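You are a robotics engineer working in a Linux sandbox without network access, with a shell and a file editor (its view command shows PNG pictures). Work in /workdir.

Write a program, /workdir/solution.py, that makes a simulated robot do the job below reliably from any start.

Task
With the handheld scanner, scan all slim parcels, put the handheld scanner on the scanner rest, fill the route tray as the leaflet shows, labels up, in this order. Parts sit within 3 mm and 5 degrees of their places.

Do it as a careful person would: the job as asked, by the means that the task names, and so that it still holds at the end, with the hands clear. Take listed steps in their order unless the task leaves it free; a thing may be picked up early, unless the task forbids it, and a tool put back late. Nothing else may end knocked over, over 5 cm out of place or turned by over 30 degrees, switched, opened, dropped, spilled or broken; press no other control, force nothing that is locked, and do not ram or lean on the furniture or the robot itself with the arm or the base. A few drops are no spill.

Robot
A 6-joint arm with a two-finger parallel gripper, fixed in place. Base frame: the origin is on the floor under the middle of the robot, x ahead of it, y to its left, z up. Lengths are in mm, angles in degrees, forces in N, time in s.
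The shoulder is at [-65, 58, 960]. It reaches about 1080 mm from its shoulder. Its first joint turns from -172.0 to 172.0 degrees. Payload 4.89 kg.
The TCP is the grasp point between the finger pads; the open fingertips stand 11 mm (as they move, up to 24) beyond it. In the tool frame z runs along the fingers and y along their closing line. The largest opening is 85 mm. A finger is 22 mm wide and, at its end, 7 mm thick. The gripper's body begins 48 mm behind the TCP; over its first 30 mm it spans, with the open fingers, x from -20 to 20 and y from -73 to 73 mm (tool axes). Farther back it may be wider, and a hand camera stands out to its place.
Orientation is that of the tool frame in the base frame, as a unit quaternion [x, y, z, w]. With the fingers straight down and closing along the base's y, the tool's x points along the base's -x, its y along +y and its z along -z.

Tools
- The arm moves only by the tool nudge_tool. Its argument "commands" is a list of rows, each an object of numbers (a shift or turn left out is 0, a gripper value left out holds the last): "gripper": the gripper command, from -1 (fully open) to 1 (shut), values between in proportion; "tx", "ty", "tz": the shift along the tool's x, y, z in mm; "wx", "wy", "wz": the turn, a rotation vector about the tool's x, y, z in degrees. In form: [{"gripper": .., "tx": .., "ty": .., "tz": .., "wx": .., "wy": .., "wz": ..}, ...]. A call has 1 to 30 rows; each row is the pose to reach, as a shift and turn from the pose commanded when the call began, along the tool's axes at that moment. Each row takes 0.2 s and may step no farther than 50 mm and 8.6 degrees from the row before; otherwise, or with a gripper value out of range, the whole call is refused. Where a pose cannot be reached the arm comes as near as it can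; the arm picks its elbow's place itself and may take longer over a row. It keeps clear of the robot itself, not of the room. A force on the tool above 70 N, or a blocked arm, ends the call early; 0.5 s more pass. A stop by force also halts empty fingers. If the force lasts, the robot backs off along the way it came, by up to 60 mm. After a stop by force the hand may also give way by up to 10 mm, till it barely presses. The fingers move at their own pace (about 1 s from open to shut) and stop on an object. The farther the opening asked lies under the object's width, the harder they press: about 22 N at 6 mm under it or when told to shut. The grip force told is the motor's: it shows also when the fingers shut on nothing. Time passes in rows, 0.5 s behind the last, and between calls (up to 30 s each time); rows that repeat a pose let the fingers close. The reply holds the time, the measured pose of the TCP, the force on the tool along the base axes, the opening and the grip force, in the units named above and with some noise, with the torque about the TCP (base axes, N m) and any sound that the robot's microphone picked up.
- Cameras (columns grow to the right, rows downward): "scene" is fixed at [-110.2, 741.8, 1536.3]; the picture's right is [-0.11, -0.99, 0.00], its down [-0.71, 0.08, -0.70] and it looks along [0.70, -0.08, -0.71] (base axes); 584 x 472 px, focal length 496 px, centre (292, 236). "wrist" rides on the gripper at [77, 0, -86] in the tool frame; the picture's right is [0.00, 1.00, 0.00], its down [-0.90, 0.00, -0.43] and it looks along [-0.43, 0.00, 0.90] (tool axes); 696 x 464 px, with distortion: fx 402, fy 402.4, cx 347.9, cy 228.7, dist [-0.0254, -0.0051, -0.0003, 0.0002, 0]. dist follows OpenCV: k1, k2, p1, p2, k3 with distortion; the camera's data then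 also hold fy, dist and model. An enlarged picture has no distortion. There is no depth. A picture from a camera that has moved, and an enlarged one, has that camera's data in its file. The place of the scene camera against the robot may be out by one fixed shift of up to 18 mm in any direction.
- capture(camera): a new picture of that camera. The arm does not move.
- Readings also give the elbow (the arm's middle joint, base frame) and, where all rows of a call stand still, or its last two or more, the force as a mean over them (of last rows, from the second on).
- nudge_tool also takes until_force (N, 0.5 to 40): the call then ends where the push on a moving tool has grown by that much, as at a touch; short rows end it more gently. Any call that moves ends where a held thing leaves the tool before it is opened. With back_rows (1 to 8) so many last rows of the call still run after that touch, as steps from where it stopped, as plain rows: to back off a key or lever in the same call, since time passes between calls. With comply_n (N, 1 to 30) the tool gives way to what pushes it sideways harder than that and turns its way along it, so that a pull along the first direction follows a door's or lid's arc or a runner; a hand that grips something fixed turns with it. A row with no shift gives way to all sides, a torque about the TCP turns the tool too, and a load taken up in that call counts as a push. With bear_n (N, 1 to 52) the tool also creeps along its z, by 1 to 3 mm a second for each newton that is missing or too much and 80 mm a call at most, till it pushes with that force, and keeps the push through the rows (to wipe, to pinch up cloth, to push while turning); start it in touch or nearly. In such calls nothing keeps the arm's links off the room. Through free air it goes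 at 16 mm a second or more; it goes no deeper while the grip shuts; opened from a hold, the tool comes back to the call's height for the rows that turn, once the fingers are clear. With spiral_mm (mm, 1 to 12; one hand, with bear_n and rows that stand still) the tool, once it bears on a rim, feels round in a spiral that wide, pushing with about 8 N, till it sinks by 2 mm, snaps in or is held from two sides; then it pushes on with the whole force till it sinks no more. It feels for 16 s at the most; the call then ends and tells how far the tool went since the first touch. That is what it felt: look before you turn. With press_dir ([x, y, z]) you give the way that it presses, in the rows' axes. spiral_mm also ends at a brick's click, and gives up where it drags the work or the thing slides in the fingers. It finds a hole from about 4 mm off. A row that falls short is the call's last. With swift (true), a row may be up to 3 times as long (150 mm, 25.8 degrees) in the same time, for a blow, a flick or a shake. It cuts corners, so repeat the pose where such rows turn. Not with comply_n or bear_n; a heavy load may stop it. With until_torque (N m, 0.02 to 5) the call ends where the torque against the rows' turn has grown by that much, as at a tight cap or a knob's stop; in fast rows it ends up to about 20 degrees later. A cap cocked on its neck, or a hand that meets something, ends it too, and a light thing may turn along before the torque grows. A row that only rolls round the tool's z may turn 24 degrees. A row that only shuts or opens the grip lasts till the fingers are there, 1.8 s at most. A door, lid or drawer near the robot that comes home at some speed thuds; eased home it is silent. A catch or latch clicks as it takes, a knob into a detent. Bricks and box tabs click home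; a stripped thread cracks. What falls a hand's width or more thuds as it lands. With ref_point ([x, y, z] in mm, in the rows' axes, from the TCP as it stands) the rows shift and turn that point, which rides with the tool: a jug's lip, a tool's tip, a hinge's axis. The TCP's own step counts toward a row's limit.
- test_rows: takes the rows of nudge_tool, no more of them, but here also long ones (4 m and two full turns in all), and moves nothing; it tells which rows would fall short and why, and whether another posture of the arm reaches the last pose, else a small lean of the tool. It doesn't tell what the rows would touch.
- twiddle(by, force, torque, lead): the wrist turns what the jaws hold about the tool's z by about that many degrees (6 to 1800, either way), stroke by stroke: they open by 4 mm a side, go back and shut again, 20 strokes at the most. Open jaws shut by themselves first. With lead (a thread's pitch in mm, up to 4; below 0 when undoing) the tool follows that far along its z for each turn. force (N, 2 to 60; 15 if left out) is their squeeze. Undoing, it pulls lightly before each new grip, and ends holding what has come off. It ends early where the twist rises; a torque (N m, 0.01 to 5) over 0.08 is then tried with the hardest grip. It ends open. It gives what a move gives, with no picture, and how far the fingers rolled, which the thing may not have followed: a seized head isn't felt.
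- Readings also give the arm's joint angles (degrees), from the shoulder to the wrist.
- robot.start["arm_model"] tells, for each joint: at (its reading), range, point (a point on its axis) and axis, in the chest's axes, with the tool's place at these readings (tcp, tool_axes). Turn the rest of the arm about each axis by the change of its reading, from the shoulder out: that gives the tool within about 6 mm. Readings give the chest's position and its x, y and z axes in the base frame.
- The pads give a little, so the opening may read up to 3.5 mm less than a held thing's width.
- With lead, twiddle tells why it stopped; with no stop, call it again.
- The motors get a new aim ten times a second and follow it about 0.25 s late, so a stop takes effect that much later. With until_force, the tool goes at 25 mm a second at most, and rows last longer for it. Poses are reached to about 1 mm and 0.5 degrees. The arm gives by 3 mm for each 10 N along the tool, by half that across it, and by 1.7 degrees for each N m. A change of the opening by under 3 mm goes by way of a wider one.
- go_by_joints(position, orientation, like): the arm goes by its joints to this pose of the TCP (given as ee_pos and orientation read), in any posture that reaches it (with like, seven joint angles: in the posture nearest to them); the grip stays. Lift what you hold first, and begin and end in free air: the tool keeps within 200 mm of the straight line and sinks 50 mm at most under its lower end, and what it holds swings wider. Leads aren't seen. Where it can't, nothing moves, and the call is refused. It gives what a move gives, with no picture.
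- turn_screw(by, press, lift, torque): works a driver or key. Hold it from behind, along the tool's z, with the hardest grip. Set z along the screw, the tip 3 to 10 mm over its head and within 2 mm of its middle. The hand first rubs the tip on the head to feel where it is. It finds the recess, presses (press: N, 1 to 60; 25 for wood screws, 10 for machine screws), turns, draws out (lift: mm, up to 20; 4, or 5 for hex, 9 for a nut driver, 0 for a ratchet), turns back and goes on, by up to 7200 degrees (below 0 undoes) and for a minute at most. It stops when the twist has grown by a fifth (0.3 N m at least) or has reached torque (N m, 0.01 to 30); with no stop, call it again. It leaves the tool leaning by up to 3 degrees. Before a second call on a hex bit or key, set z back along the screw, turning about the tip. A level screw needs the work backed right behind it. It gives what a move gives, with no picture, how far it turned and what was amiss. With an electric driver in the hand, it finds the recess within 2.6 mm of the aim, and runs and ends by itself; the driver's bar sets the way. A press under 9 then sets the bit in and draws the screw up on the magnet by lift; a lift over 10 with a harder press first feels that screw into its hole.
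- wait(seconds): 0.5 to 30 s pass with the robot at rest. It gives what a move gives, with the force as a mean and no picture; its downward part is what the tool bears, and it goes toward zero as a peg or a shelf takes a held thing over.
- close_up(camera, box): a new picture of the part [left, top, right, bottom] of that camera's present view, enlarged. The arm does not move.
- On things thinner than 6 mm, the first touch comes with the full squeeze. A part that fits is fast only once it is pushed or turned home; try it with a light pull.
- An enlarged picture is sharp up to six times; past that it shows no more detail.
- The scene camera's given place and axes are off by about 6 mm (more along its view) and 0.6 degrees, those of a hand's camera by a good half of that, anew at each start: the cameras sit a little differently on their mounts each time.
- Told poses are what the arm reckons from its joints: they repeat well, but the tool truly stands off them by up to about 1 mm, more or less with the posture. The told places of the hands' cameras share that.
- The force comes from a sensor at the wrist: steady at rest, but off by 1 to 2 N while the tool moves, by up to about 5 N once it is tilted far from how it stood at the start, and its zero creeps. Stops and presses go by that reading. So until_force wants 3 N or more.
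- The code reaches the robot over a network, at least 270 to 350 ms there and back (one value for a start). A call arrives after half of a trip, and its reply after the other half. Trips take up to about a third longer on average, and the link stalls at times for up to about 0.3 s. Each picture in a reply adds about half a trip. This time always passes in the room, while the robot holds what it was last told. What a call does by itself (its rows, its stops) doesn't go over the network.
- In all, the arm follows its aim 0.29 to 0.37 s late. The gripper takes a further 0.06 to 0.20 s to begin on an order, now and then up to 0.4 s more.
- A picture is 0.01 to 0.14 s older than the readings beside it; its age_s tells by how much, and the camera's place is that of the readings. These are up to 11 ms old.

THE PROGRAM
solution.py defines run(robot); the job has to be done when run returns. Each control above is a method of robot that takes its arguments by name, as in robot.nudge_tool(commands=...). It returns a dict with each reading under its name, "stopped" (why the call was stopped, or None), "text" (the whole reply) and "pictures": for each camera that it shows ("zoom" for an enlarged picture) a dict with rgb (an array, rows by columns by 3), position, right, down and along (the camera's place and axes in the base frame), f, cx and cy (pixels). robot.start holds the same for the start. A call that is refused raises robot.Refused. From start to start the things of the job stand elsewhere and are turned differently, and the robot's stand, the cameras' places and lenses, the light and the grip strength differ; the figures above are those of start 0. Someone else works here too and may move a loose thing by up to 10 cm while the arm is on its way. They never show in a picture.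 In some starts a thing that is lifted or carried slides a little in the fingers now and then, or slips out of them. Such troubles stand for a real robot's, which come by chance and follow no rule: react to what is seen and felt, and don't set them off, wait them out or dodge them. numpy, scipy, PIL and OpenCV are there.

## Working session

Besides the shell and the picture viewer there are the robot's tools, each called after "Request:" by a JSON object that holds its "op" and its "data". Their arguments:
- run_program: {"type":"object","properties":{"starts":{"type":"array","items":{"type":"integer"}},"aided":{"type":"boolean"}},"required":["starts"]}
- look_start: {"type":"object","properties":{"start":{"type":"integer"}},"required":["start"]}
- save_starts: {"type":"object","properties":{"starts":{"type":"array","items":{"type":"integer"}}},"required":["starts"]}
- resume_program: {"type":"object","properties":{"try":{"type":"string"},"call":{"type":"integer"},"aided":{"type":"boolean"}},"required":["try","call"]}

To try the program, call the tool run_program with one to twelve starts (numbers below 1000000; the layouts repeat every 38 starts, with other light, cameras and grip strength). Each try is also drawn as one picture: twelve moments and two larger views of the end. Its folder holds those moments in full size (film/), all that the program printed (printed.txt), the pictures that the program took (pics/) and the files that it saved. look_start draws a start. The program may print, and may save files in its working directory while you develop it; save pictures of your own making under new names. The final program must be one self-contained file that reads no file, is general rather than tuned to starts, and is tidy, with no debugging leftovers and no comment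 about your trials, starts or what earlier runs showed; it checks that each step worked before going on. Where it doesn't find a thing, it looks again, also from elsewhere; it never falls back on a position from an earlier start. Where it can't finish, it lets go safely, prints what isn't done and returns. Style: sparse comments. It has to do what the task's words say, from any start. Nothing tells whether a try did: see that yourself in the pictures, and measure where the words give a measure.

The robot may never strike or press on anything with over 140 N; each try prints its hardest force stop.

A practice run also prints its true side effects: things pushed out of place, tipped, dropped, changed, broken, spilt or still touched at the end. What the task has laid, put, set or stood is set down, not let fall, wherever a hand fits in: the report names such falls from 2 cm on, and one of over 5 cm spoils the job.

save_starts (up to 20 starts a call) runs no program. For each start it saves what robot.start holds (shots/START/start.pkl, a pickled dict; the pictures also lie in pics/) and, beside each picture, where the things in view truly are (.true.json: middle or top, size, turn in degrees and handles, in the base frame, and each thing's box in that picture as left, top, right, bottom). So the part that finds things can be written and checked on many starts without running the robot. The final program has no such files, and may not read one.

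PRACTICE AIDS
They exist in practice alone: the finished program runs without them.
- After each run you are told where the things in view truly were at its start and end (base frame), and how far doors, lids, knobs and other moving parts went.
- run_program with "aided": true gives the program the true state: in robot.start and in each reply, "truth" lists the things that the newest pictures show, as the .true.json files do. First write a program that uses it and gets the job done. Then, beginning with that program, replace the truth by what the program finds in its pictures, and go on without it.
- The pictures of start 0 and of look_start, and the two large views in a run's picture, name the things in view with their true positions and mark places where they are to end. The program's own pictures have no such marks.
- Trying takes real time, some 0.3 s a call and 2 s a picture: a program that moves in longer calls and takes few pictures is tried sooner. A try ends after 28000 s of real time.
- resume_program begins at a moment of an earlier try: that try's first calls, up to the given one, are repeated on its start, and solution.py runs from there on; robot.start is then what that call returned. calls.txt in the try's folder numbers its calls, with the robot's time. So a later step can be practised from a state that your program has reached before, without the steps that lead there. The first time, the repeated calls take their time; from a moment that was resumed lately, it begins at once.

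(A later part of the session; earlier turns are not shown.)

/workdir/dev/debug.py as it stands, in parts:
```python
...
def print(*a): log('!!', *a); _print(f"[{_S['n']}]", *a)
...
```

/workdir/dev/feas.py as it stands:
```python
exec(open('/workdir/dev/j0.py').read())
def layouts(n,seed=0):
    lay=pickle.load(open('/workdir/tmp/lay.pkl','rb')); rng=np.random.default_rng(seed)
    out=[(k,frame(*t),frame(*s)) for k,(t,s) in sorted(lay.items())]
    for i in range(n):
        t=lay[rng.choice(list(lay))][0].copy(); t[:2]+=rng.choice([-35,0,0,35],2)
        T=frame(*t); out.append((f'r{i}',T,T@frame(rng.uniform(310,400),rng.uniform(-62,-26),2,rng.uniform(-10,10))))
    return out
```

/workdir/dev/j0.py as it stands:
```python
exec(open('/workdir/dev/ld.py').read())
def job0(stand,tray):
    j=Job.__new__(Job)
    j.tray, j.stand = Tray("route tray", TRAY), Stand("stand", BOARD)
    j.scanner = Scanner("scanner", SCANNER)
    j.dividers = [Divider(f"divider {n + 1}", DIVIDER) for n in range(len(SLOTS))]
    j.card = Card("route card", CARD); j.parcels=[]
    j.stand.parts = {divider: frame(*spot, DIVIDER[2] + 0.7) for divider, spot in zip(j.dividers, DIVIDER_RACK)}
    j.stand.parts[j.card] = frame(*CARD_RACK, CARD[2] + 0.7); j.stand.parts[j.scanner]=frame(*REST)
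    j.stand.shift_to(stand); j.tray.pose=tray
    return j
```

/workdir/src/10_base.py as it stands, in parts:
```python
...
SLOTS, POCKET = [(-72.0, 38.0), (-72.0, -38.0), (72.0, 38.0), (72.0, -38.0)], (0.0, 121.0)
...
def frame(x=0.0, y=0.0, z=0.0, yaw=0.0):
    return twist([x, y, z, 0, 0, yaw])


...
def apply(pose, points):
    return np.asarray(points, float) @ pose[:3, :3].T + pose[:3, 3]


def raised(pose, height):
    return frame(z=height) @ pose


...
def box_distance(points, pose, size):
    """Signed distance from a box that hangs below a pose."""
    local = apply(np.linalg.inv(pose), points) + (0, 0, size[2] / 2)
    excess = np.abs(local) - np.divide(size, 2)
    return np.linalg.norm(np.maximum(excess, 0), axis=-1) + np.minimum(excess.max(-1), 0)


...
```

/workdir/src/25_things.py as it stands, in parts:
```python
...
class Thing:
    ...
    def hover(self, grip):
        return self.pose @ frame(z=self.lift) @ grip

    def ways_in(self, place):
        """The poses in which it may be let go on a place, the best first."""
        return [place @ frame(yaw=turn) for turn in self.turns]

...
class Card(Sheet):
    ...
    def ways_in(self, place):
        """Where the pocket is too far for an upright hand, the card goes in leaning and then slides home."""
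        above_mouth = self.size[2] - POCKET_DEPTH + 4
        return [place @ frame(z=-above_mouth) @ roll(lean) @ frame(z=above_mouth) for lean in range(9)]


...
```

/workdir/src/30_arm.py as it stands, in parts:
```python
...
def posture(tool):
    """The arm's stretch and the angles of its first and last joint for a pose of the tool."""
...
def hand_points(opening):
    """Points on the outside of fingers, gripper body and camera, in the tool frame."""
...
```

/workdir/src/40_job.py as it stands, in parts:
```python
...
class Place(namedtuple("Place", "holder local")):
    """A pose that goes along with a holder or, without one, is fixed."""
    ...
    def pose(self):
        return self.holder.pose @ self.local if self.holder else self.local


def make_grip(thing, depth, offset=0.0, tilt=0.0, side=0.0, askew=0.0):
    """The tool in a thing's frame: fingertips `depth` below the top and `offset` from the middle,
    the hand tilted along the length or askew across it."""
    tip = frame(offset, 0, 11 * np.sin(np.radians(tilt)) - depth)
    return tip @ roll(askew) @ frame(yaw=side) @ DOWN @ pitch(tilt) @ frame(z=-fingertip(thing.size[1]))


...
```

```bash
cd /workdir && cat > tmp/a.py <<'E'
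exec(open('/workdir/dev/feas.py').read())
O=list(product((15,12,9),(0,18,27,37,-18,-27,-37),(0,10,20,35,-10),(0,180),(0,)))
for k,T,S in [l for l in layouts(0) if l[0] in (15,)]:
    j=job0(S,T)
    for n,(d,slot) in enumerate(zip(j.dividers,SLOTS)):
        place=Place(j.tray,frame(*slot,30))
        for o in O if n==3 else []:
            g=make_grip(d,*o)
            hand, solids = hand_points(d.opening), j.solids(d)
            src=[d.pose@g,d.hover(g)]
            pts=apply(src[0],hand); ms=[box_distance(pts,*s).min() for s in solids]; i=int(np.argmin(ms))
            if ms[i]<-3: continue
            res=[]
            for way in d.ways_in(place.local):
                t=j.tray.pose@way@g; p2=apply(t,hand)
                res.append((round(min(box_distance(p2,*s).min() for s in solids),1),np.round(posture(raised(t,60))[::2]).tolist()))
            print(o[:4],round(ms[i],1),solids[i][1],np.round(posture(src[1])[::2]),res)
        del j.stand.parts[d]; d.pose=place.pose; j.tray.parts[d]=place.local
E
python3 tmp/a.py | sed 's/np.float64//g'
```

```text
(15, 0, 0, 0) -0.8 (70.0, 2.5, 75.0) [766.  63.] [((15.9), [686.0, 72.0]), ((15.9), [686.0, -108.0])]
(15, 0, 0, 180) -0.8 (70.0, 2.5, 75.0) [ 766. -117.] [((15.9), [686.0, -108.0]), ((15.9), [686.0, 72.0])]
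(15, 0, 10, 0) -0.8 (70.0, 2.5, 75.0) [783.  60.] [((15.9), [694.0, 68.0]), ((15.9), [679.0, -105.0])]
(15, 0, 10, 180) -0.8 (70.0, 2.5, 75.0) [ 752. -114.] [((15.9), [679.0, -105.0]), ((15.9), [694.0, 68.0])]
(15, 0, 20, 0) -0.8 (70.0, 2.5, 75.0) [801.  57.] [((15.9), [705.0, 64.0]), ((15.9), [675.0, -102.0])]
(15, 0, 20, 180) -0.8 (70.0, 2.5, 75.0) [ 740. -112.] [((15.9), [675.0, -102.0]), ((15.9), [705.0, 64.0])]
(15, 0, 35, 0) -0.8 (70.0, 2.5, 75.0) [830.  49.] [((15.9), [724.0, 57.0]), ((15.9), [671.0, -98.0])]
(15, 0, 35, 180) -0.8 (70.0, 2.5, 75.0) [ 726. -110.] [((15.9), [671.0, -98.0]), ((15.9), [724.0, 57.0])]
(15, 0, -10, 0) -0.8 (70.0, 2.5, 75.0) [751.  66.] [((12.1), [678.0, 75.0]), ((12.1), [694.0, -112.0])]
(15, 0, -10, 180) -0.8 (70.0, 2.5, 75.0) [ 782. -120.] [((12.1), [694.0, -112.0]), ((12.1), [678.0, 75.0])]
(15, 18, 0, 0) -0.8 (70.0, 2.5, 75.0) [772.  62.] [((15.9), [688.0, 71.0]), ((15.9), [683.0, -107.0])]
(15, 18, 0, 180) -0.8 (70.0, 2.5, 75.0) [ 772. -118.] [((15.9), [688.0, -109.0]), ((15.9), [683.0, 73.0])]
(15, 18, 10, 0) -0.8 (70.0, 2.5, 75.0) [789.  59.] [((15.9), [698.0, 67.0]), ((15.9), [678.0, -104.0])]
(15, 18, 10, 180) -0.8 (70.0, 2.5, 75.0) [ 757. -115.] [((15.9), [681.0, -106.0]), ((15.9), [691.0, 70.0])]
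(15, 18, 20, 0) -0.8 (70.0, 2.5, 75.0) [808.  56.] [((15.9), [710.0, 63.0]), ((15.9), [674.0, -101.0])]
(15, 18, 20, 180) -0.8 (70.0, 2.5, 75.0) [ 744. -113.] [((15.9), [675.0, -104.0]), ((15.9), [701.0, 66.0])]
(15, 18, 35, 180) -0.8 (70.0, 2.5, 75.0) [ 729. -112.] [((15.9), [670.0, -100.0]), ((15.9), [718.0, 58.0])]
(15, 18, -10, 0) -0.8 (70.0, 2.5, 75.0) [756.  65.] [((12.1), [680.0, 74.0]), ((12.1), [690.0, -110.0])]
(15, 18, -10, 180) -0.8 (70.0, 2.5, 75.0) [ 789. -121.] [((12.1), [698.0, -113.0]), ((12.1), [677.0, 76.0])]
(15, 27, 0, 0) -0.8 (70.0, 2.5, 75.0) [775.  62.] [((15.9), [690.0, 70.0]), ((15.9), [682.0, -106.0])]
(15, 27, 0, 180) -0.8 (70.0, 2.5, 75.0) [ 775. -118.] [((15.9), [690.0, -110.0]), ((15.9), [682.0, 74.0])]
(15, 27, 10, 0) -0.8 (70.0, 2.5, 75.0) [793.  59.] [((15.9), [700.0, 67.0]), ((15.9), [678.0, -103.0])]
(15, 27, 10, 180) -0.8 (70.0, 2.5, 75.0) [ 759. -116.] [((15.9), [682.0, -107.0]), ((15.9), [689.0, 70.0])]
(15, 27, 20, 0) -0.8 (70.0, 2.5, 75.0) [812.  55.] [((15.9), [713.0, 63.0]), ((15.9), [674.0, -100.0])]
(15, 27, 20, 180) -0.8 (70.0, 2.5, 75.0) [ 746. -114.] [((15.9), [676.0, -104.0]), ((15.9), [698.0, 66.0])]
(15, 27, 35, 180) -0.8 (70.0, 2.5, 75.0) [ 730. -112.] [((15.9), [670.0, -101.0]), ((15.9), [715.0, 59.0])]
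(15, 27, -10, 0) -0.8 (70.0, 2.5, 75.0) [759.  64.] [((12.1), [681.0, 73.0]), ((12.1), [689.0, -110.0])]
(15, 27, -10, 180) -0.8 (70.0, 2.5, 75.0) [ 792. -121.] [((12.1), [700.0, -113.0]), ((12.1), [677.0, 77.0])]
(15, 37, 0, 0) -0.8 (70.0, 2.5, 75.0) [778.  61.] [((14.7), [692.0, 69.0]), ((14.7), [681.0, -105.0])]
(15, 37, 0, 180) -0.8 (70.0, 2.5, 75.0) [ 778. -119.] [((14.7), [692.0, -111.0]), ((14.7), [681.0, 75.0])]
(15, 37, 10, 0) -0.8 (70.0, 2.5, 75.0) [797.  58.] [((13.9), [703.0, 66.0]), ((13.9), [677.0, -102.0])]
(15, 37, 10, 180) -0.8 (70.0, 2.5, 75.0) [ 762. -116.] [((14.8), [683.0, -108.0]), ((14.8), [688.0, 71.0])]
(15, 37, 20, 0) 0.6 (14, 30, 15) [816.  55.] [((12.8), [716.0, 62.0]), ((12.8), [675.0, -99.0])]
(15, 37, 20, 180) -0.8 (70.0, 2.5, 75.0) [ 748. -114.] [((15.2), [676.0, -105.0]), ((15.2), [696.0, 67.0])]
(15, 37, 35, 180) -0.8 (70.0, 2.5, 75.0) [ 732. -113.] [((15.9), [670.0, -102.0]), ((15.9), [712.0, 59.0])]
(15, 37, -10, 0) -0.8 (70.0, 2.5, 75.0) [761.  64.] [((12.1), [682.0, 72.0]), ((12.1), [687.0, -109.0])]
(15, 37, -10, 180) -0.8 (70.0, 2.5, 75.0) [ 796. -122.] [((12.1), [702.0, -114.0]), ((12.1), [676.0, 78.0])]
(15, -18, 0, 0) -0.8 (70.0, 2.5, 75.0) [761.  65.] [((15.9), [683.0, 73.0]), ((15.9), [688.0, -109.0])]
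(15, -18, 0, 180) -0.8 (70.0, 2.5, 75.0) [ 761. -115.] [((15.9), [683.0, -107.0]), ((15.9), [688.0, 71.0])]
(15, -18, 10, 0) -0.8 (70.0, 2.5, 75.0) [777.  61.] [((15.9), [691.0, 70.0]), ((15.9), [681.0, -106.0])]
(15, -18, 10, 180) -0.8 (70.0, 2.5, 75.0) [ 748. -113.] [((15.9), [678.0, -104.0]), ((15.9), [698.0, 67.0])]
(15, -18, 20, 0) -0.8 (70.0, 2.5, 75.0) [794.  58.] [((15.9), [701.0, 66.0]), ((15.9), [675.0, -104.0])]
(15, -18, 20, 180) -0.8 (70.0, 2.5, 75.0) [ 736. -111.] [((15.9), [674.0, -101.0]), ((15.9), [710.0, 63.0])]
(15, -18, 35, 0) -0.8 (70.0, 2.5, 75.0) [822.  50.] [((15.9), [718.0, 58.0]), ((15.9), [670.0, -100.0])]
(15, -18, 35, 180) -0.4 (70.0, 2.5, 75.0) [ 724. -109.] [((15.9), [672.0, -97.0]), ((15.9), [731.0, 56.0])]
(15, -18, -10, 0) -0.8 (70.0, 2.5, 75.0) [747.  67.] [((12.1), [677.0, 76.0]), ((12.1), [698.0, -113.0])]
(15, -18, -10, 180) -0.8 (70.0, 2.5, 75.0) [ 776. -119.] [((12.1), [690.0, -110.0]), ((12.1), [680.0, 74.0])]
(15, -27, 0, 0) -0.8 (70.0, 2.5, 75.0) [759.  65.] [((15.9), [682.0, 74.0]), ((15.9), [690.0, -110.0])]
(15, -27, 0, 180) -0.8 (70.0, 2.5, 75.0) [ 759. -115.] [((15.9), [682.0, -106.0]), ((15.9), [690.0, 70.0])]
(15, -27, 10, 0) -0.8 (70.0, 2.5, 75.0) [774.  62.] [((15.9), [689.0, 70.0]), ((15.9), [682.0, -107.0])]
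(15, -27, 10, 180) -0.8 (70.0, 2.5, 75.0) [ 746. -112.] [((15.9), [678.0, -103.0]), ((15.9), [700.0, 67.0])]
(15, -27, 20, 0) -0.8 (70.0, 2.5, 75.0) [790.  58.] [((15.9), [698.0, 66.0]), ((15.9), [676.0, -104.0])]
(15, -27, 20, 180) -0.8 (70.0, 2.5, 75.0) [ 735. -110.] [((15.9), [674.0, -100.0]), ((15.9), [713.0, 63.0])]
(15, -27, 35, 0) -0.8 (70.0, 2.5, 75.0) [818.  51.] [((15.9), [715.0, 59.0]), ((15.9), [670.0, -101.0])]
(15, -27, 35, 180) 7.4 (14, 30, 15) [ 723. -108.] [((15.9), [673.0, -96.0]), ((15.9), [734.0, 55.0])]
(15, -27, -10, 0) -0.8 (70.0, 2.5, 75.0) [745.  68.] [((12.1), [677.0, 77.0]), ((12.1), [700.0, -113.0])]
(15, -27, -10, 180) -0.8 (70.0, 2.5, 75.0) [ 773. -118.] [((12.1), [689.0, -110.0]), ((12.1), [681.0, 73.0])]
(15, -37, 0, 0) -0.8 (70.0, 2.5, 75.0) [756.  66.] [((14.7), [681.0, 75.0]), ((14.7), [692.0, -111.0])]
(15, -37, 0, 180) -0.8 (70.0, 2.5, 75.0) [ 756. -114.] [((14.7), [681.0, -105.0]), ((14.7), [692.0, 69.0])]
(15, -37, 10, 0) -0.8 (70.0, 2.5, 75.0) [771.  63.] [((14.8), [688.0, 71.0]), ((14.8), [683.0, -108.0])]
(15, -37, 10, 180) -0.8 (70.0, 2.5, 75.0) [ 744. -112.] [((13.9), [677.0, -102.0]), ((13.9), [703.0, 66.0])]
(15, -37, 20, 0) -0.8 (70.0, 2.5, 75.0) [787.  59.] [((15.2), [696.0, 67.0]), ((15.2), [676.0, -105.0])]
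(15, -37, 20, 180) 0.6 (14, 30, 15) [ 733. -109.] [((12.8), [675.0, -99.0]), ((12.8), [716.0, 62.0])]
(15, -37, 35, 0) -0.8 (70.0, 2.5, 75.0) [813.  51.] [((15.9), [712.0, 59.0]), ((15.9), [670.0, -102.0])]
(15, -37, 35, 180) 0.6 (14, 30, 15) [ 722. -107.] [((11.9), [674.0, -95.0]), ((11.9), [738.0, 54.0])]
(15, -37, -10, 0) -0.8 (70.0, 2.5, 75.0) [743.  68.] [((12.1), [676.0, 78.0]), ((12.1), [702.0, -114.0])]
(15, -37, -10, 180) -0.8 (70.0, 2.5, 75.0) [ 770. -117.] [((12.1), [687.0, -109.0]), ((12.1), [682.0, 72.0])]
(12, 0, 0, 0) -0.8 (70.0, 2.5, 75.0) [767.  63.] [((18.9), [686.0, 72.0]), ((18.9), [686.0, -108.0])]
(12, 0, 0, 180) -0.8 (70.0, 2.5, 75.0) [ 767. -117.] [((18.9), [686.0, -108.0]), ((18.9), [686.0, 72.0])]
(12, 0, 10, 0) -0.8 (70.0, 2.5, 75.0) [783.  60.] [((18.9), [695.0, 68.0]), ((18.9), [680.0, -105.0])]
(12, 0, 10, 180) -0.8 (70.0, 2.5, 75.0) [ 753. -114.] [((18.9), [680.0, -105.0]), ((18.9), [695.0, 68.0])]
(12, 0, 20, 0) -0.8 (70.0, 2.5, 75.0) [801.  57.] [((18.9), [706.0, 64.0]), ((18.9), [675.0, -102.0])]
(12, 0, 20, 180) -0.8 (70.0, 2.5, 75.0) [ 740. -112.] [((18.9), [675.0, -102.0]), ((18.9), [706.0, 64.0])]
(12, 0, 35, 0) -0.8 (70.0, 2.5, 75.0) [831.  49.] [((18.9), [725.0, 57.0]), ((18.9), [671.0, -98.0])]
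(12, 0, 35, 180) -0.8 (70.0, 2.5, 75.0) [ 726. -110.] [((18.9), [671.0, -98.0]), ((18.9), [725.0, 57.0])]
(12, 0, -10, 0) -0.8 (70.0, 2.5, 75.0) [752.  66.] [((15.1), [679.0, 75.0]), ((15.1), [694.0, -112.0])]
(12, 0, -10, 180) -0.8 (70.0, 2.5, 75.0) [ 783. -120.] [((15.1), [694.0, -112.0]), ((15.1), [679.0, 75.0])]
(12, 18, 0, 0) -0.8 (70.0, 2.5, 75.0) [772.  62.] [((18.9), [689.0, 71.0]), ((18.9), [684.0, -107.0])]
(12, 18, 0, 180) -0.8 (70.0, 2.5, 75.0) [ 772. -118.] [((18.9), [689.0, -109.0]), ((18.9), [684.0, 73.0])]
(12, 18, 10, 0) -0.8 (70.0, 2.5, 75.0) [790.  59.] [((18.9), [699.0, 67.0]), ((18.9), [679.0, -104.0])]
(12, 18, 10, 180) -0.8 (70.0, 2.5, 75.0) [ 757. -115.] [((18.9), [681.0, -106.0]), ((18.9), [692.0, 70.0])]
(12, 18, 20, 0) -0.8 (70.0, 2.5, 75.0) [809.  56.] [((18.9), [711.0, 63.0]), ((18.9), [675.0, -101.0])]
(12, 18, 20, 180) -0.8 (70.0, 2.5, 75.0) [ 744. -113.] [((18.9), [676.0, -104.0]), ((18.9), [701.0, 66.0])]
(12, 18, 35, 180) -0.8 (70.0, 2.5, 75.0) [ 729. -112.] [((18.9), [670.0, -100.0]), ((18.9), [719.0, 58.0])]
(12, 18, -10, 0) -0.8 (70.0, 2.5, 75.0) [757.  65.] [((15.1), [681.0, 74.0]), ((15.1), [691.0, -110.0])]
(12, 18, -10, 180) -0.8 (70.0, 2.5, 75.0) [ 789. -121.] [((15.1), [698.0, -113.0]), ((15.1), [678.0, 76.0])]
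(12, 27, 0, 0) -0.8 (70.0, 2.5, 75.0) [775.  62.] [((18.9), [690.0, 70.0]), ((18.9), [683.0, -106.0])]
(12, 27, 0, 180) -0.8 (70.0, 2.5, 75.0) [ 775. -118.] [((18.9), [690.0, -110.0]), ((18.9), [683.0, 74.0])]
(12, 27, 10, 0) -0.8 (70.0, 2.5, 75.0) [793.  59.] [((18.9), [701.0, 67.0]), ((18.9), [678.0, -103.0])]
(12, 27, 10, 180) -0.8 (70.0, 2.5, 75.0) [ 760. -116.] [((18.9), [682.0, -107.0]), ((18.9), [690.0, 70.0])]
(12, 27, 20, 0) -0.8 (70.0, 2.5, 75.0) [813.  55.] [((18.9), [713.0, 63.0]), ((18.9), [675.0, -100.0])]
(12, 27, 20, 180) -0.8 (70.0, 2.5, 75.0) [ 746. -114.] [((18.9), [676.0, -104.0]), ((18.9), [699.0, 66.0])]
(12, 27, 35, 180) -0.8 (70.0, 2.5, 75.0) [ 730. -112.] [((18.9), [670.0, -101.0]), ((18.9), [716.0, 59.0])]
(12, 27, -10, 0) -0.8 (70.0, 2.5, 75.0) [759.  64.] [((15.1), [682.0, 73.0]), ((15.1), [689.0, -110.0])]
(12, 27, -10, 180) -0.8 (70.0, 2.5, 75.0) [ 793. -121.] [((15.1), [700.0, -113.0]), ((15.1), [677.0, 77.0])]
(12, 37, 0, 0) -0.8 (70.0, 2.5, 75.0) [779.  61.] [((14.7), [692.0, 69.0]), ((14.7), [682.0, -105.0])]
(12, 37, 0, 180) -0.8 (70.0, 2.5, 75.0) [ 779. -119.] [((14.7), [692.0, -111.0]), ((14.7), [682.0, 75.0])]
(12, 37, 10, 0) -0.8 (70.0, 2.5, 75.0) [797.  58.] [((13.9), [703.0, 66.0]), ((13.9), [678.0, -102.0])]
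(12, 37, 10, 180) -0.8 (70.0, 2.5, 75.0) [ 763. -116.] [((14.8), [684.0, -108.0]), ((14.8), [688.0, 71.0])]
(12, 37, 20, 0) 3.6 (14, 30, 15) [817.  55.] [((12.8), [716.0, 62.0]), ((12.8), [675.0, -99.0])]
(12, 37, 20, 180) -0.8 (70.0, 2.5, 75.0) [ 749. -114.] [((15.2), [677.0, -105.0]), ((15.2), [697.0, 67.0])]
(12, 37, 35, 180) -0.8 (70.0, 2.5, 75.0) [ 732. -113.] [((16.3), [670.0, -102.0]), ((16.3), [713.0, 59.0])]
(12, 37, -10, 0) -0.8 (70.0, 2.5, 75.0) [762.  64.] [((14.8), [683.0, 72.0]), ((14.8), [688.0, -109.0])]
(12, 37, -10, 180) -0.8 (70.0, 2.5, 75.0) [ 796. -122.] [((13.9), [703.0, -114.0]), ((13.9), [677.0, 78.0])]
(12, -18, 0, 0) -0.8 (70.0, 2.5, 75.0) [762.  65.] [((18.9), [684.0, 73.0]), ((18.9), [689.0, -109.0])]
(12, -18, 0, 180) -0.8 (70.0, 2.5, 75.0) [ 762. -115.] [((18.9), [684.0, -107.0]), ((18.9), [689.0, 71.0])]
(12, -18, 10, 0) -0.8 (70.0, 2.5, 75.0) [777.  61.] [((18.9), [692.0, 70.0]), ((18.9), [681.0, -106.0])]
(12, -18, 10, 180) -0.8 (70.0, 2.5, 75.0) [ 748. -113.] [((18.9), [679.0, -104.0]), ((18.9), [699.0, 67.0])]
(12, -18, 20, 0) -0.8 (70.0, 2.5, 75.0) [794.  58.] [((18.9), [701.0, 66.0]), ((18.9), [676.0, -104.0])]
(12, -18, 20, 180) -0.8 (70.0, 2.5, 75.0) [ 737. -111.] [((18.9), [675.0, -101.0]), ((18.9), [711.0, 63.0])]
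(12, -18, 35, 0) -0.8 (70.0, 2.5, 75.0) [822.  50.] [((18.9), [719.0, 58.0]), ((18.9), [670.0, -100.0])]
(12, -18, 35, 180) -0.4 (70.0, 2.5, 75.0) [ 724. -109.] [((18.9), [673.0, -97.0]), ((18.9), [731.0, 56.0])]
(12, -18, -10, 0) -0.8 (70.0, 2.5, 75.0) [748.  67.] [((15.1), [678.0, 76.0]), ((15.1), [698.0, -113.0])]
(12, -18, -10, 180) -0.8 (70.0, 2.5, 75.0) [ 777. -119.] [((15.1), [691.0, -110.0]), ((15.1), [681.0, 74.0])]
(12, -27, 0, 0) -0.8 (70.0, 2.5, 75.0) [759.  65.] [((18.9), [683.0, 74.0]), ((18.9), [690.0, -110.0])]
(12, -27, 0, 180) -0.8 (70.0, 2.5, 75.0) [ 759. -115.] [((18.9), [683.0, -106.0]), ((18.9), [690.0, 70.0])]
(12, -27, 10, 0) -0.8 (70.0, 2.5, 75.0) [774.  62.] [((18.9), [690.0, 70.0]), ((18.9), [682.0, -107.0])]
(12, -27, 10, 180) -0.8 (70.0, 2.5, 75.0) [ 746. -112.] [((18.9), [678.0, -103.0]), ((18.9), [701.0, 67.0])]
(12, -27, 20, 0) -0.8 (70.0, 2.5, 75.0) [791.  58.] [((18.9), [699.0, 66.0]), ((18.9), [676.0, -104.0])]
(12, -27, 20, 180) -0.8 (70.0, 2.5, 75.0) [ 735. -110.] [((18.9), [675.0, -100.0]), ((18.9), [713.0, 63.0])]
(12, -27, 35, 0) -0.8 (70.0, 2.5, 75.0) [818.  51.] [((18.9), [716.0, 59.0]), ((18.9), [670.0, -101.0])]
(12, -27, 35, 180) 8.1 (70.0, 2.5, 75.0) [ 723. -108.] [((18.9), [673.0, -96.0]), ((18.9), [735.0, 55.0])]
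(12, -27, -10, 0) -0.8 (70.0, 2.5, 75.0) [746.  68.] [((15.1), [677.0, 77.0]), ((15.1), [700.0, -113.0])]
(12, -27, -10, 180) -0.8 (70.0, 2.5, 75.0) [ 774. -118.] [((15.1), [689.0, -110.0]), ((15.1), [682.0, 73.0])]
(12, -37, 0, 0) -0.8 (70.0, 2.5, 75.0) [756.  66.] [((14.7), [682.0, 75.0]), ((14.7), [692.0, -111.0])]
(12, -37, 0, 180) -0.8 (70.0, 2.5, 75.0) [ 756. -114.] [((14.7), [682.0, -105.0]), ((14.7), [692.0, 69.0])]
(12, -37, 10, 0) -0.8 (70.0, 2.5, 75.0) [771.  63.] [((14.8), [688.0, 71.0]), ((14.8), [684.0, -108.0])]
(12, -37, 10, 180) -0.8 (70.0, 2.5, 75.0) [ 744. -112.] [((13.9), [678.0, -102.0]), ((13.9), [703.0, 66.0])]
(12, -37, 20, 0) -0.8 (70.0, 2.5, 75.0) [787.  59.] [((15.2), [697.0, 67.0]), ((15.2), [677.0, -105.0])]
(12, -37, 20, 180) 3.6 (14, 30, 15) [ 734. -109.] [((12.8), [675.0, -99.0]), ((12.8), [716.0, 62.0])]
(12, -37, 35, 0) -0.8 (70.0, 2.5, 75.0) [814.  51.] [((16.3), [713.0, 59.0]), ((16.3), [670.0, -102.0])]
(12, -37, 35, 180) 3.6 (14, 30, 15) [ 722. -107.] [((11.9), [674.0, -95.0]), ((11.9), [738.0, 54.0])]
(12, -37, -10, 0) -0.8 (70.0, 2.5, 75.0) [743.  68.] [((13.9), [677.0, 78.0]), ((13.9), [703.0, -114.0])]
(12, -37, -10, 180) -0.8 (70.0, 2.5, 75.0) [ 770. -117.] [((14.8), [688.0, -109.0]), ((14.8), [683.0, 72.0])]
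(9, 0, 0, 0) -0.8 (70.0, 2.5, 75.0) [767.  63.] [((21.9), [687.0, 72.0]), ((21.9), [687.0, -108.0])]
(9, 0, 0, 180) -0.8 (70.0, 2.5, 75.0) [ 767. -117.] [((21.9), [687.0, -108.0]), ((21.9), [687.0, 72.0])]
(9, 0, 10, 0) -0.8 (70.0, 2.5, 75.0) [784.  60.] [((21.9), [696.0, 68.0]), ((21.9), [680.0, -105.0])]
(9, 0, 10, 180) -0.8 (70.0, 2.5, 75.0) [ 753. -114.] [((21.9), [680.0, -105.0]), ((21.9), [696.0, 68.0])]
(9, 0, 20, 0) -0.8 (70.0, 2.5, 75.0) [802.  57.] [((21.9), [706.0, 64.0]), ((21.9), [676.0, -102.0])]
(9, 0, 20, 180) -0.8 (70.0, 2.5, 75.0) [ 741. -112.] [((21.9), [676.0, -102.0]), ((21.9), [706.0, 64.0])]
(9, 0, 35, 0) -0.8 (70.0, 2.5, 75.0) [831.  49.] [((21.9), [725.0, 57.0]), ((21.9), [672.0, -98.0])]
(9, 0, 35, 180) -0.8 (70.0, 2.5, 75.0) [ 727. -110.] [((21.9), [672.0, -98.0]), ((21.9), [725.0, 57.0])]
(9, 0, -10, 0) -0.8 (70.0, 2.5, 75.0) [752.  66.] [((18.1), [680.0, 75.0]), ((18.1), [695.0, -112.0])]
(9, 0, -10, 180) -0.8 (70.0, 2.5, 75.0) [ 783. -120.] [((18.1), [695.0, -112.0]), ((18.1), [680.0, 75.0])]
(9, 18, 0, 0) -0.8 (70.0, 2.5, 75.0) [773.  62.] [((21.9), [690.0, 71.0]), ((21.9), [684.0, -107.0])]
(9, 18, 0, 180) -0.8 (70.0, 2.5, 75.0) [ 773. -118.] [((21.9), [690.0, -109.0]), ((21.9), [684.0, 73.0])]
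(9, 18, 10, 0) -0.8 (70.0, 2.5, 75.0) [790.  59.] [((21.9), [700.0, 67.0]), ((21.9), [679.0, -104.0])]
(9, 18, 10, 180) -0.8 (70.0, 2.5, 75.0) [ 758. -115.] [((21.9), [682.0, -106.0]), ((21.9), [692.0, 70.0])]
(9, 18, 20, 0) -0.3 (70.0, 2.5, 75.0) [809.  56.] [((21.9), [711.0, 63.0]), ((21.9), [676.0, -101.0])]
(9, 18, 20, 180) -0.8 (70.0, 2.5, 75.0) [ 745. -113.] [((21.9), [676.0, -104.0]), ((21.9), [702.0, 66.0])]
(9, 18, 35, 180) -0.8 (70.0, 2.5, 75.0) [ 729. -112.] [((21.9), [671.0, -100.0]), ((21.9), [719.0, 58.0])]
(9, 18, -10, 0) -0.8 (70.0, 2.5, 75.0) [757.  65.] [((18.1), [681.0, 74.0]), ((18.1), [691.0, -110.0])]
(9, 18, -10, 180) -0.8 (70.0, 2.5, 75.0) [ 790. -121.] [((18.1), [699.0, -113.0]), ((18.1), [678.0, 76.0])]
(9, 27, 0, 0) -0.8 (70.0, 2.5, 75.0) [776.  62.] [((21.9), [691.0, 70.0]), ((21.9), [683.0, -106.0])]
(9, 27, 0, 180) -0.8 (70.0, 2.5, 75.0) [ 776. -118.] [((21.9), [691.0, -110.0]), ((21.9), [683.0, 74.0])]
(9, 27, 10, 0) -0.8 (70.0, 2.5, 75.0) [794.  59.] [((21.9), [702.0, 67.0]), ((21.9), [679.0, -103.0])]
(9, 27, 10, 180) -0.8 (70.0, 2.5, 75.0) [ 760. -116.] [((21.9), [683.0, -107.0]), ((21.9), [691.0, 70.0])]
(9, 27, 20, 0) 0.5 (70.0, 2.5, 75.0) [813.  55.] [((21.0), [714.0, 63.0]), ((21.0), [676.0, -100.0])]
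(9, 27, 20, 180) -0.8 (70.0, 2.5, 75.0) [ 747. -114.] [((21.9), [677.0, -104.0]), ((21.9), [700.0, 66.0])]
(9, 27, 35, 180) -0.8 (70.0, 2.5, 75.0) [ 731. -112.] [((21.9), [671.0, -101.0]), ((21.9), [716.0, 59.0])]
(9, 27, -10, 0) -0.8 (70.0, 2.5, 75.0) [760.  64.] [((18.1), [682.0, 73.0]), ((18.1), [690.0, -110.0])]
(9, 27, -10, 180) -0.8 (70.0, 2.5, 75.0) [ 793. -121.] [((18.1), [701.0, -113.0]), ((18.1), [678.0, 77.0])]
(9, 37, 0, 0) -0.8 (70.0, 2.5, 75.0) [779.  61.] [((14.7), [693.0, 69.0]), ((14.7), [682.0, -105.0])]
(9, 37, 0, 180) -0.8 (70.0, 2.5, 75.0) [ 779. -119.] [((14.7), [693.0, -111.0]), ((14.7), [682.0, 75.0])]
(9, 37, 10, 0) -0.8 (70.0, 2.5, 75.0) [798.  58.] [((14.1), [704.0, 66.0]), ((14.1), [678.0, -102.0])]
(9, 37, 10, 180) -0.8 (70.0, 2.5, 75.0) [ 763. -116.] [((14.8), [684.0, -108.0]), ((14.8), [689.0, 71.0])]
(9, 37, 20, 0) 5.6 (70.0, 2.5, 75.0) [817.  55.] [((13.0), [717.0, 62.0]), ((13.0), [676.0, -99.0])]
(9, 37, 20, 180) -0.8 (70.0, 2.5, 75.0) [ 749. -114.] [((15.2), [677.0, -105.0]), ((15.2), [697.0, 67.0])]
(9, 37, 35, 180) -0.8 (70.0, 2.5, 75.0) [ 732. -113.] [((16.7), [670.0, -102.0]), ((16.7), [713.0, 59.0])]
(9, 37, -10, 0) -0.8 (70.0, 2.5, 75.0) [762.  64.] [((14.8), [683.0, 72.0]), ((14.8), [688.0, -109.0])]
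(9, 37, -10, 180) -0.8 (70.0, 2.5, 75.0) [ 797. -122.] [((13.9), [703.0, -114.0]), ((13.9), [678.0, 78.0])]
(9, -18, 0, 0) -0.8 (70.0, 2.5, 75.0) [762.  65.] [((21.9), [684.0, 73.0]), ((21.9), [690.0, -109.0])]
(9, -18, 0, 180) -0.8 (70.0, 2.5, 75.0) [ 762. -115.] [((21.9), [684.0, -107.0]), ((21.9), [690.0, 71.0])]
(9, -18, 10, 0) -0.8 (70.0, 2.5, 75.0) [778.  61.] [((21.9), [692.0, 70.0]), ((21.9), [682.0, -106.0])]
(9, -18, 10, 180) -0.8 (70.0, 2.5, 75.0) [ 749. -113.] [((21.9), [679.0, -104.0]), ((21.9), [700.0, 67.0])]
(9, -18, 20, 0) -0.8 (70.0, 2.5, 75.0) [795.  58.] [((21.9), [702.0, 66.0]), ((21.9), [676.0, -104.0])]
(9, -18, 20, 180) -0.3 (70.0, 2.5, 75.0) [ 737. -111.] [((21.9), [676.0, -101.0]), ((21.9), [711.0, 63.0])]
(9, -18, 35, 0) -0.8 (70.0, 2.5, 75.0) [823.  50.] [((21.9), [719.0, 58.0]), ((21.9), [671.0, -100.0])]
(9, -18, 35, 180) 0.4 (70.0, 2.5, 75.0) [ 724. -109.] [((21.9), [673.0, -97.0]), ((21.9), [732.0, 56.0])]
(9, -18, -10, 0) -0.8 (70.0, 2.5, 75.0) [748.  67.] [((18.1), [678.0, 76.0]), ((18.1), [699.0, -113.0])]
(9, -18, -10, 180) -0.8 (70.0, 2.5, 75.0) [ 777. -119.] [((18.1), [691.0, -110.0]), ((18.1), [681.0, 74.0])]
(9, -27, 0, 0) -0.8 (70.0, 2.5, 75.0) [760.  65.] [((21.9), [683.0, 74.0]), ((21.9), [691.0, -110.0])]
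(9, -27, 0, 180) -0.8 (70.0, 2.5, 75.0) [ 760. -115.] [((21.9), [683.0, -106.0]), ((21.9), [691.0, 70.0])]
(9, -27, 10, 0) -0.8 (70.0, 2.5, 75.0) [775.  62.] [((21.9), [691.0, 70.0]), ((21.9), [683.0, -107.0])]
(9, -27, 10, 180) -0.8 (70.0, 2.5, 75.0) [ 747. -112.] [((21.9), [679.0, -103.0]), ((21.9), [702.0, 67.0])]
(9, -27, 20, 0) -0.8 (70.0, 2.5, 75.0) [791.  58.] [((21.9), [700.0, 66.0]), ((21.9), [677.0, -104.0])]
(9, -27, 20, 180) 0.5 (70.0, 2.5, 75.0) [ 736. -110.] [((21.0), [676.0, -100.0]), ((21.0), [714.0, 63.0])]
(9, -27, 35, 0) -0.8 (70.0, 2.5, 75.0) [819.  51.] [((21.9), [716.0, 59.0]), ((21.9), [671.0, -101.0])]
(9, -27, 35, 180) 8.1 (70.0, 2.5, 75.0) [ 723. -108.] [((19.6), [674.0, -96.0]), ((19.6), [735.0, 55.0])]
(9, -27, -10, 0) -0.8 (70.0, 2.5, 75.0) [746.  68.] [((18.1), [678.0, 77.0]), ((18.1), [701.0, -113.0])]
(9, -27, -10, 180) -0.8 (70.0, 2.5, 75.0) [ 774. -118.] [((18.1), [690.0, -110.0]), ((18.1), [682.0, 73.0])]
(9, -37, 0, 0) -0.8 (70.0, 2.5, 75.0) [757.  66.] [((14.7), [682.0, 75.0]), ((14.7), [693.0, -111.0])]
(9, -37, 0, 180) -0.8 (70.0, 2.5, 75.0) [ 757. -114.] [((14.7), [682.0, -105.0]), ((14.7), [693.0, 69.0])]
(9, -37, 10, 0) -0.8 (70.0, 2.5, 75.0) [772.  63.] [((14.8), [689.0, 71.0]), ((14.8), [684.0, -108.0])]
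(9, -37, 10, 180) -0.8 (70.0, 2.5, 75.0) [ 745. -112.] [((14.1), [678.0, -102.0]), ((14.1), [704.0, 66.0])]
(9, -37, 20, 0) -0.8 (70.0, 2.5, 75.0) [788.  59.] [((15.2), [697.0, 67.0]), ((15.2), [677.0, -105.0])]
(9, -37, 20, 180) 5.6 (70.0, 2.5, 75.0) [ 734. -109.] [((13.0), [676.0, -99.0]), ((13.0), [717.0, 62.0])]
(9, -37, 35, 0) -0.8 (70.0, 2.5, 75.0) [814.  51.] [((16.7), [713.0, 59.0]), ((16.7), [670.0, -102.0])]
(9, -37, 35, 180) 6.6 (14, 30, 15) [ 722. -107.] [((11.9), [675.0, -95.0]), ((11.9), [739.0, 54.0])]
(9, -37, -10, 0) -0.8 (70.0, 2.5, 75.0) [744.  68.] [((13.9), [678.0, 78.0]), ((13.9), [703.0, -114.0])]
(9, -37, -10, 180) -0.8 (70.0, 2.5, 75.0) [ 771. -117.] [((14.8), [688.0, -109.0]), ((14.8), [683.0, 72.0])]
```

```bash
cd /workdir && cat runs/026_start0/printed.txt | head -12; ./lg 026_start0 293 330; cat runs/026_start12/printed.txt | head;  ./lg 026_start12 289 325
```

```text
[23] scanner: the way down is blocked
[310] divider 4: it met something on the way down
[345] divider 4: it met something on the way down
[380] divider 4: it met something on the way down
[415] divider 4: it met something on the way down
[447] divider 4: it met something on the way down
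[678] Stopped: the route tray was not found. Not done: put the parcels in the tray; check that the scanner is still on its rest.
 [293] track route tray ok d=[-0.09 -0.18 0. 0. -0. 0.12] share=0.92 n=317 at [624.99 578.4 756. -48.44]
 [293] track divider 3 ok d=[ 0.74 0.03 0.17 0. -0. 0.27] share=1.00 n=94 at [701.71 549.19 786.17 -48.17]
 [293 t=560] sits: divider 3 True [ 0.74 0.03 0.17 0. -0. 0.27]
 [293 t=560] choose: divider 4 grip [-44.02 0. 11.33] z [ 0.57 -0. -0.82] x 0.8 place [ 72. -38. 30. 0. 0. 0.]
 [296] feel step 5.0 left [-0.39 -0.18 -0.03] F=[ 0.8 -1.3 1.6] w=14.8
 [298] track stand ok d=[ 1.74 -0.07 0. 0. 0. 0.11] share=0.79 n=195 at [827.95 308.08 758. -41.73]
 [298] track divider 4 ok d=[-0.05 -0.03 -0.99 0. 0. 0.02] share=1.00 n=94 at [809.74 377.87 787.71 -41.71]
 [300] feel step 5.0 left [-0.08 -0.06 0.56] F=[ 0.5 -1.4 1.8] w=14.8
 [301] track divider 4 ok d=[ 0.41 0.13 0. 0. 0. -0.01] share=1.00 n=94 at [810.13 377.7 787.71 -41.72]
 [302] shut w=4.0 f=18.3
 [304] track divider 4 ok d=[-0. 0.19 0. -0. 0. -0. ] share=1.00 n=59 at [809.34 377.62 831.8 -41.69]
 [306] feel step 5.0 left [-0.09 0.16 0.39] F=[ 0.4 -1.8 1.8] w=4.0
 [307] track divider 4 ok d=[-0. 0.05 -0. -0. -0. -0. ] share=1.00 n=59 at [643.58 499.07 830.98 -48.63]
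 [307] track route tray ok d=[ 0.13 -0.8 0. 0. -0. -0.05] share=0.52 n=204 at [624.49 577.77 756. -48.5 ]
 [308] feel step 4.0 left [ 0.4 -0.39 -0.11] F=[ 0.9 -1.4 1.9] w=4.0
 [309 t=594] STOP row 12: touch F=[ 1.1 -1. 1.1] at [614.7 531.9 822.7] w=4.0
 [309] feel step 1.0 left [0.5 0.21 4.99] F=[ 1.1 -1. 1.1] w=4.0
!! divider 4: it met something on the way down
 [311] shut w=4.0 f=17.7
 [313] feel step 5.0 left [ 0.19 -0.07 0.48] F=[ 0.7 -1.6 1.5] w=4.0
 [318 t=614] STOP row 6: touch F=[ 0.6 -1.4 2.1] at [776.7 407.4 799.6] w=4.0
 [318] feel step 2.0 left [0.19 0.23 6.18] F=[ 0.6 -1.4 2.1] w=4.0
 [322] track stand ok d=[-2.35 -0.01 0. 0. 0. 1.78] share=1.00 n=348 at [826.24 309.69 758. -41.71]
 [324] track divider 4 ok d=[-0.14 0.34 0. 0. 0. -0.49] share=0.50 n=47 at [809.11 380.97 784. -41.28]
 [324 t=625] choose: divider 4 grip [-44.02 0. 11.33] z [ 0.57 -0. -0.82] x 0.8 place [ 72. -38. 30. 0. 0. 0.]
 [326] feel step 5.0 left [ 0.37 -0.61 0.07] F=[ 0.3 -1.4 1.4] w=14.8
 [328] track stand ok d=[ 2.03 -2.09 0. 0. 0. 0.23] share=0.45 n=104 at [826.37 306.78 758. -41.49]
 [328] track divider 4 ok d=[ 0.46 -0.03 3.82 0. 0. -0.17] share=1.00 n=94 at [809.29 377.67 787.82 -41.23]
[77] scanner: the arm stopped short (stopped in row 6: the held thing left the tool; the commanded pose is now the measured one)
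[300] divider 4: it has slipped
[451] parcel K-22: it is not where it was seen
[476] parcel K-22: it is not where it was seen
[501] parcel K-22: it is not where it was seen
[526] parcel K-22: it is not where it was seen
[551] parcel K-22: it is not where it was seen
[576] parcel K-22: it is not where it was seen
[576] Stopped: the parcel K-22 could not be put in its place. Not done: put the parcels in the tray; check that the scanner is still on its rest.
 [289] track route tray ok d=[-0.18 0.12 0. 0. -0. 0.09] share=0.95 n=339 at [662.01 543.4 756. -48.75]
 [289] track divider 3 ok d=[-0.11 -0.03 -0.64 0. -0. 0.18] share=1.00 n=94 at [737.96 514.39 785.36 -48.57]
 [289 t=597] sits: divider 3 True [-0.11 -0.03 -0.64 0. -0. 0.18]
 [289 t=597] choose: divider 4 grip [-44.02 0. 11.33] z [ 0.57 -0. -0.82] x 0.8 place [ 72. -38. 30. 0. 0. 0.]
 [292] feel step 5.0 left [-0.25 0.23 0.17] F=[ 1.2 -0.4 1. ] w=14.8
 [294] track stand ok d=[ 0.49 0.29 0. 0. -0. 0.05] share=0.94 n=214 at [853.38 267.09 758. -45.84]
 [294] track divider 4 ok d=[ 0.13 -0.02 -0.5 0. -0. -0.03] share=1.00 n=94 at [840.36 337.9 788.2 -45.88]
 [296] feel step 5.0 left [-0.51 -0.1 -0.43] F=[ 1.5 -0.3 1.2] w=14.8
 [297] track divider 4 ok d=[ 0.32 -0.16 0. 0. -0. 0.02] share=1.00 n=94 at [840.46 337.57 788.2 -45.86]
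 [298] shut w=4.1 f=39.5
!! divider 4: it has slipped
 [301 t=622] STOP row 1: the held thing left the tool; the F=[1.3 0. 0.6] at [810. 369.5 844.5] w=0.0
 [301] shut w=0.0 f=34.8
 [304] track divider 4 ok d=[-0.68 0.07 0. 0. -0. -0.47] share=0.50 n=47 at [840.75 340.35 784. -45.92]
 [304 t=630] choose: divider 4 grip [-44.02 0. 11.33] z [ 0.57 -0. -0.82] x 0.8 place [ 72. -38. 30. 0. 0. 0.]
 [306] feel step 5.0 left [-0.03 0.03 -0.03] F=[1.1 0. 1.2] w=85.3
 [308] track stand FAIL d=[ 2.87 -5.98 0. 0. -0. -2.46] share=0.10 n=28 at [851.1 260.87 758. -48.31]
 [308] track divider 4 FAIL d=[ 6.89 -1.04 11. 0. -0. -0.51] share=0.19 n=23 at [844.8 334.68 795. -46.43]
 [310] track stand ok d=[-1.78 2.28 0. 0. 0. 1.93] share=0.96 n=349 at [850.52 252.22 758. -41.82]
 [312] track divider 4 ok d=[-0.91 -0.32 0. 0. 0. 1.33] share=0.67 n=48 at [833. 323.78 784. -41.83]
 [312 t=650] choose: divider 4 grip [-44.02 0. 11.33] z [ 0.57 -0. -0.82] x 0.8 place [ 72. -38. 30. 0. 0. 0.]
 [314] feel step 5.0 left [ 0.7 0.16 -0.53] F=[ 1.4 -0.5 1. ] w=14.8
 [316] track stand ok d=[ 0.37 -1.14 0. 0. 0. 0.5 ] share=0.46 n=109 at [850.04 251.13 758. -41.32]
 [316] track divider 4 ok d=[ 1.12 -0.25 4.33 0. 0. -0.39] share=1.00 n=94 at [832.57 321.6 788.33 -41.72]
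 [320] feel step 5.0 left [ 0.09 0.4 -0.07] F=[1.1 0. 1.2] w=14.8
 [321] track divider 4 ok d=[ 0.13 0.18 0. 0. 0. -0.02] share=1.00 n=94 at [832.79 321.65 788.33 -41.74]
 [322] shut w=4.1 f=38.9
 [324] track divider 4 ok d=[ 0. -0.03 0. 0. -0. 0. ] share=1.00 n=59 at [832.59 321.32 833.99 -41.87]
```

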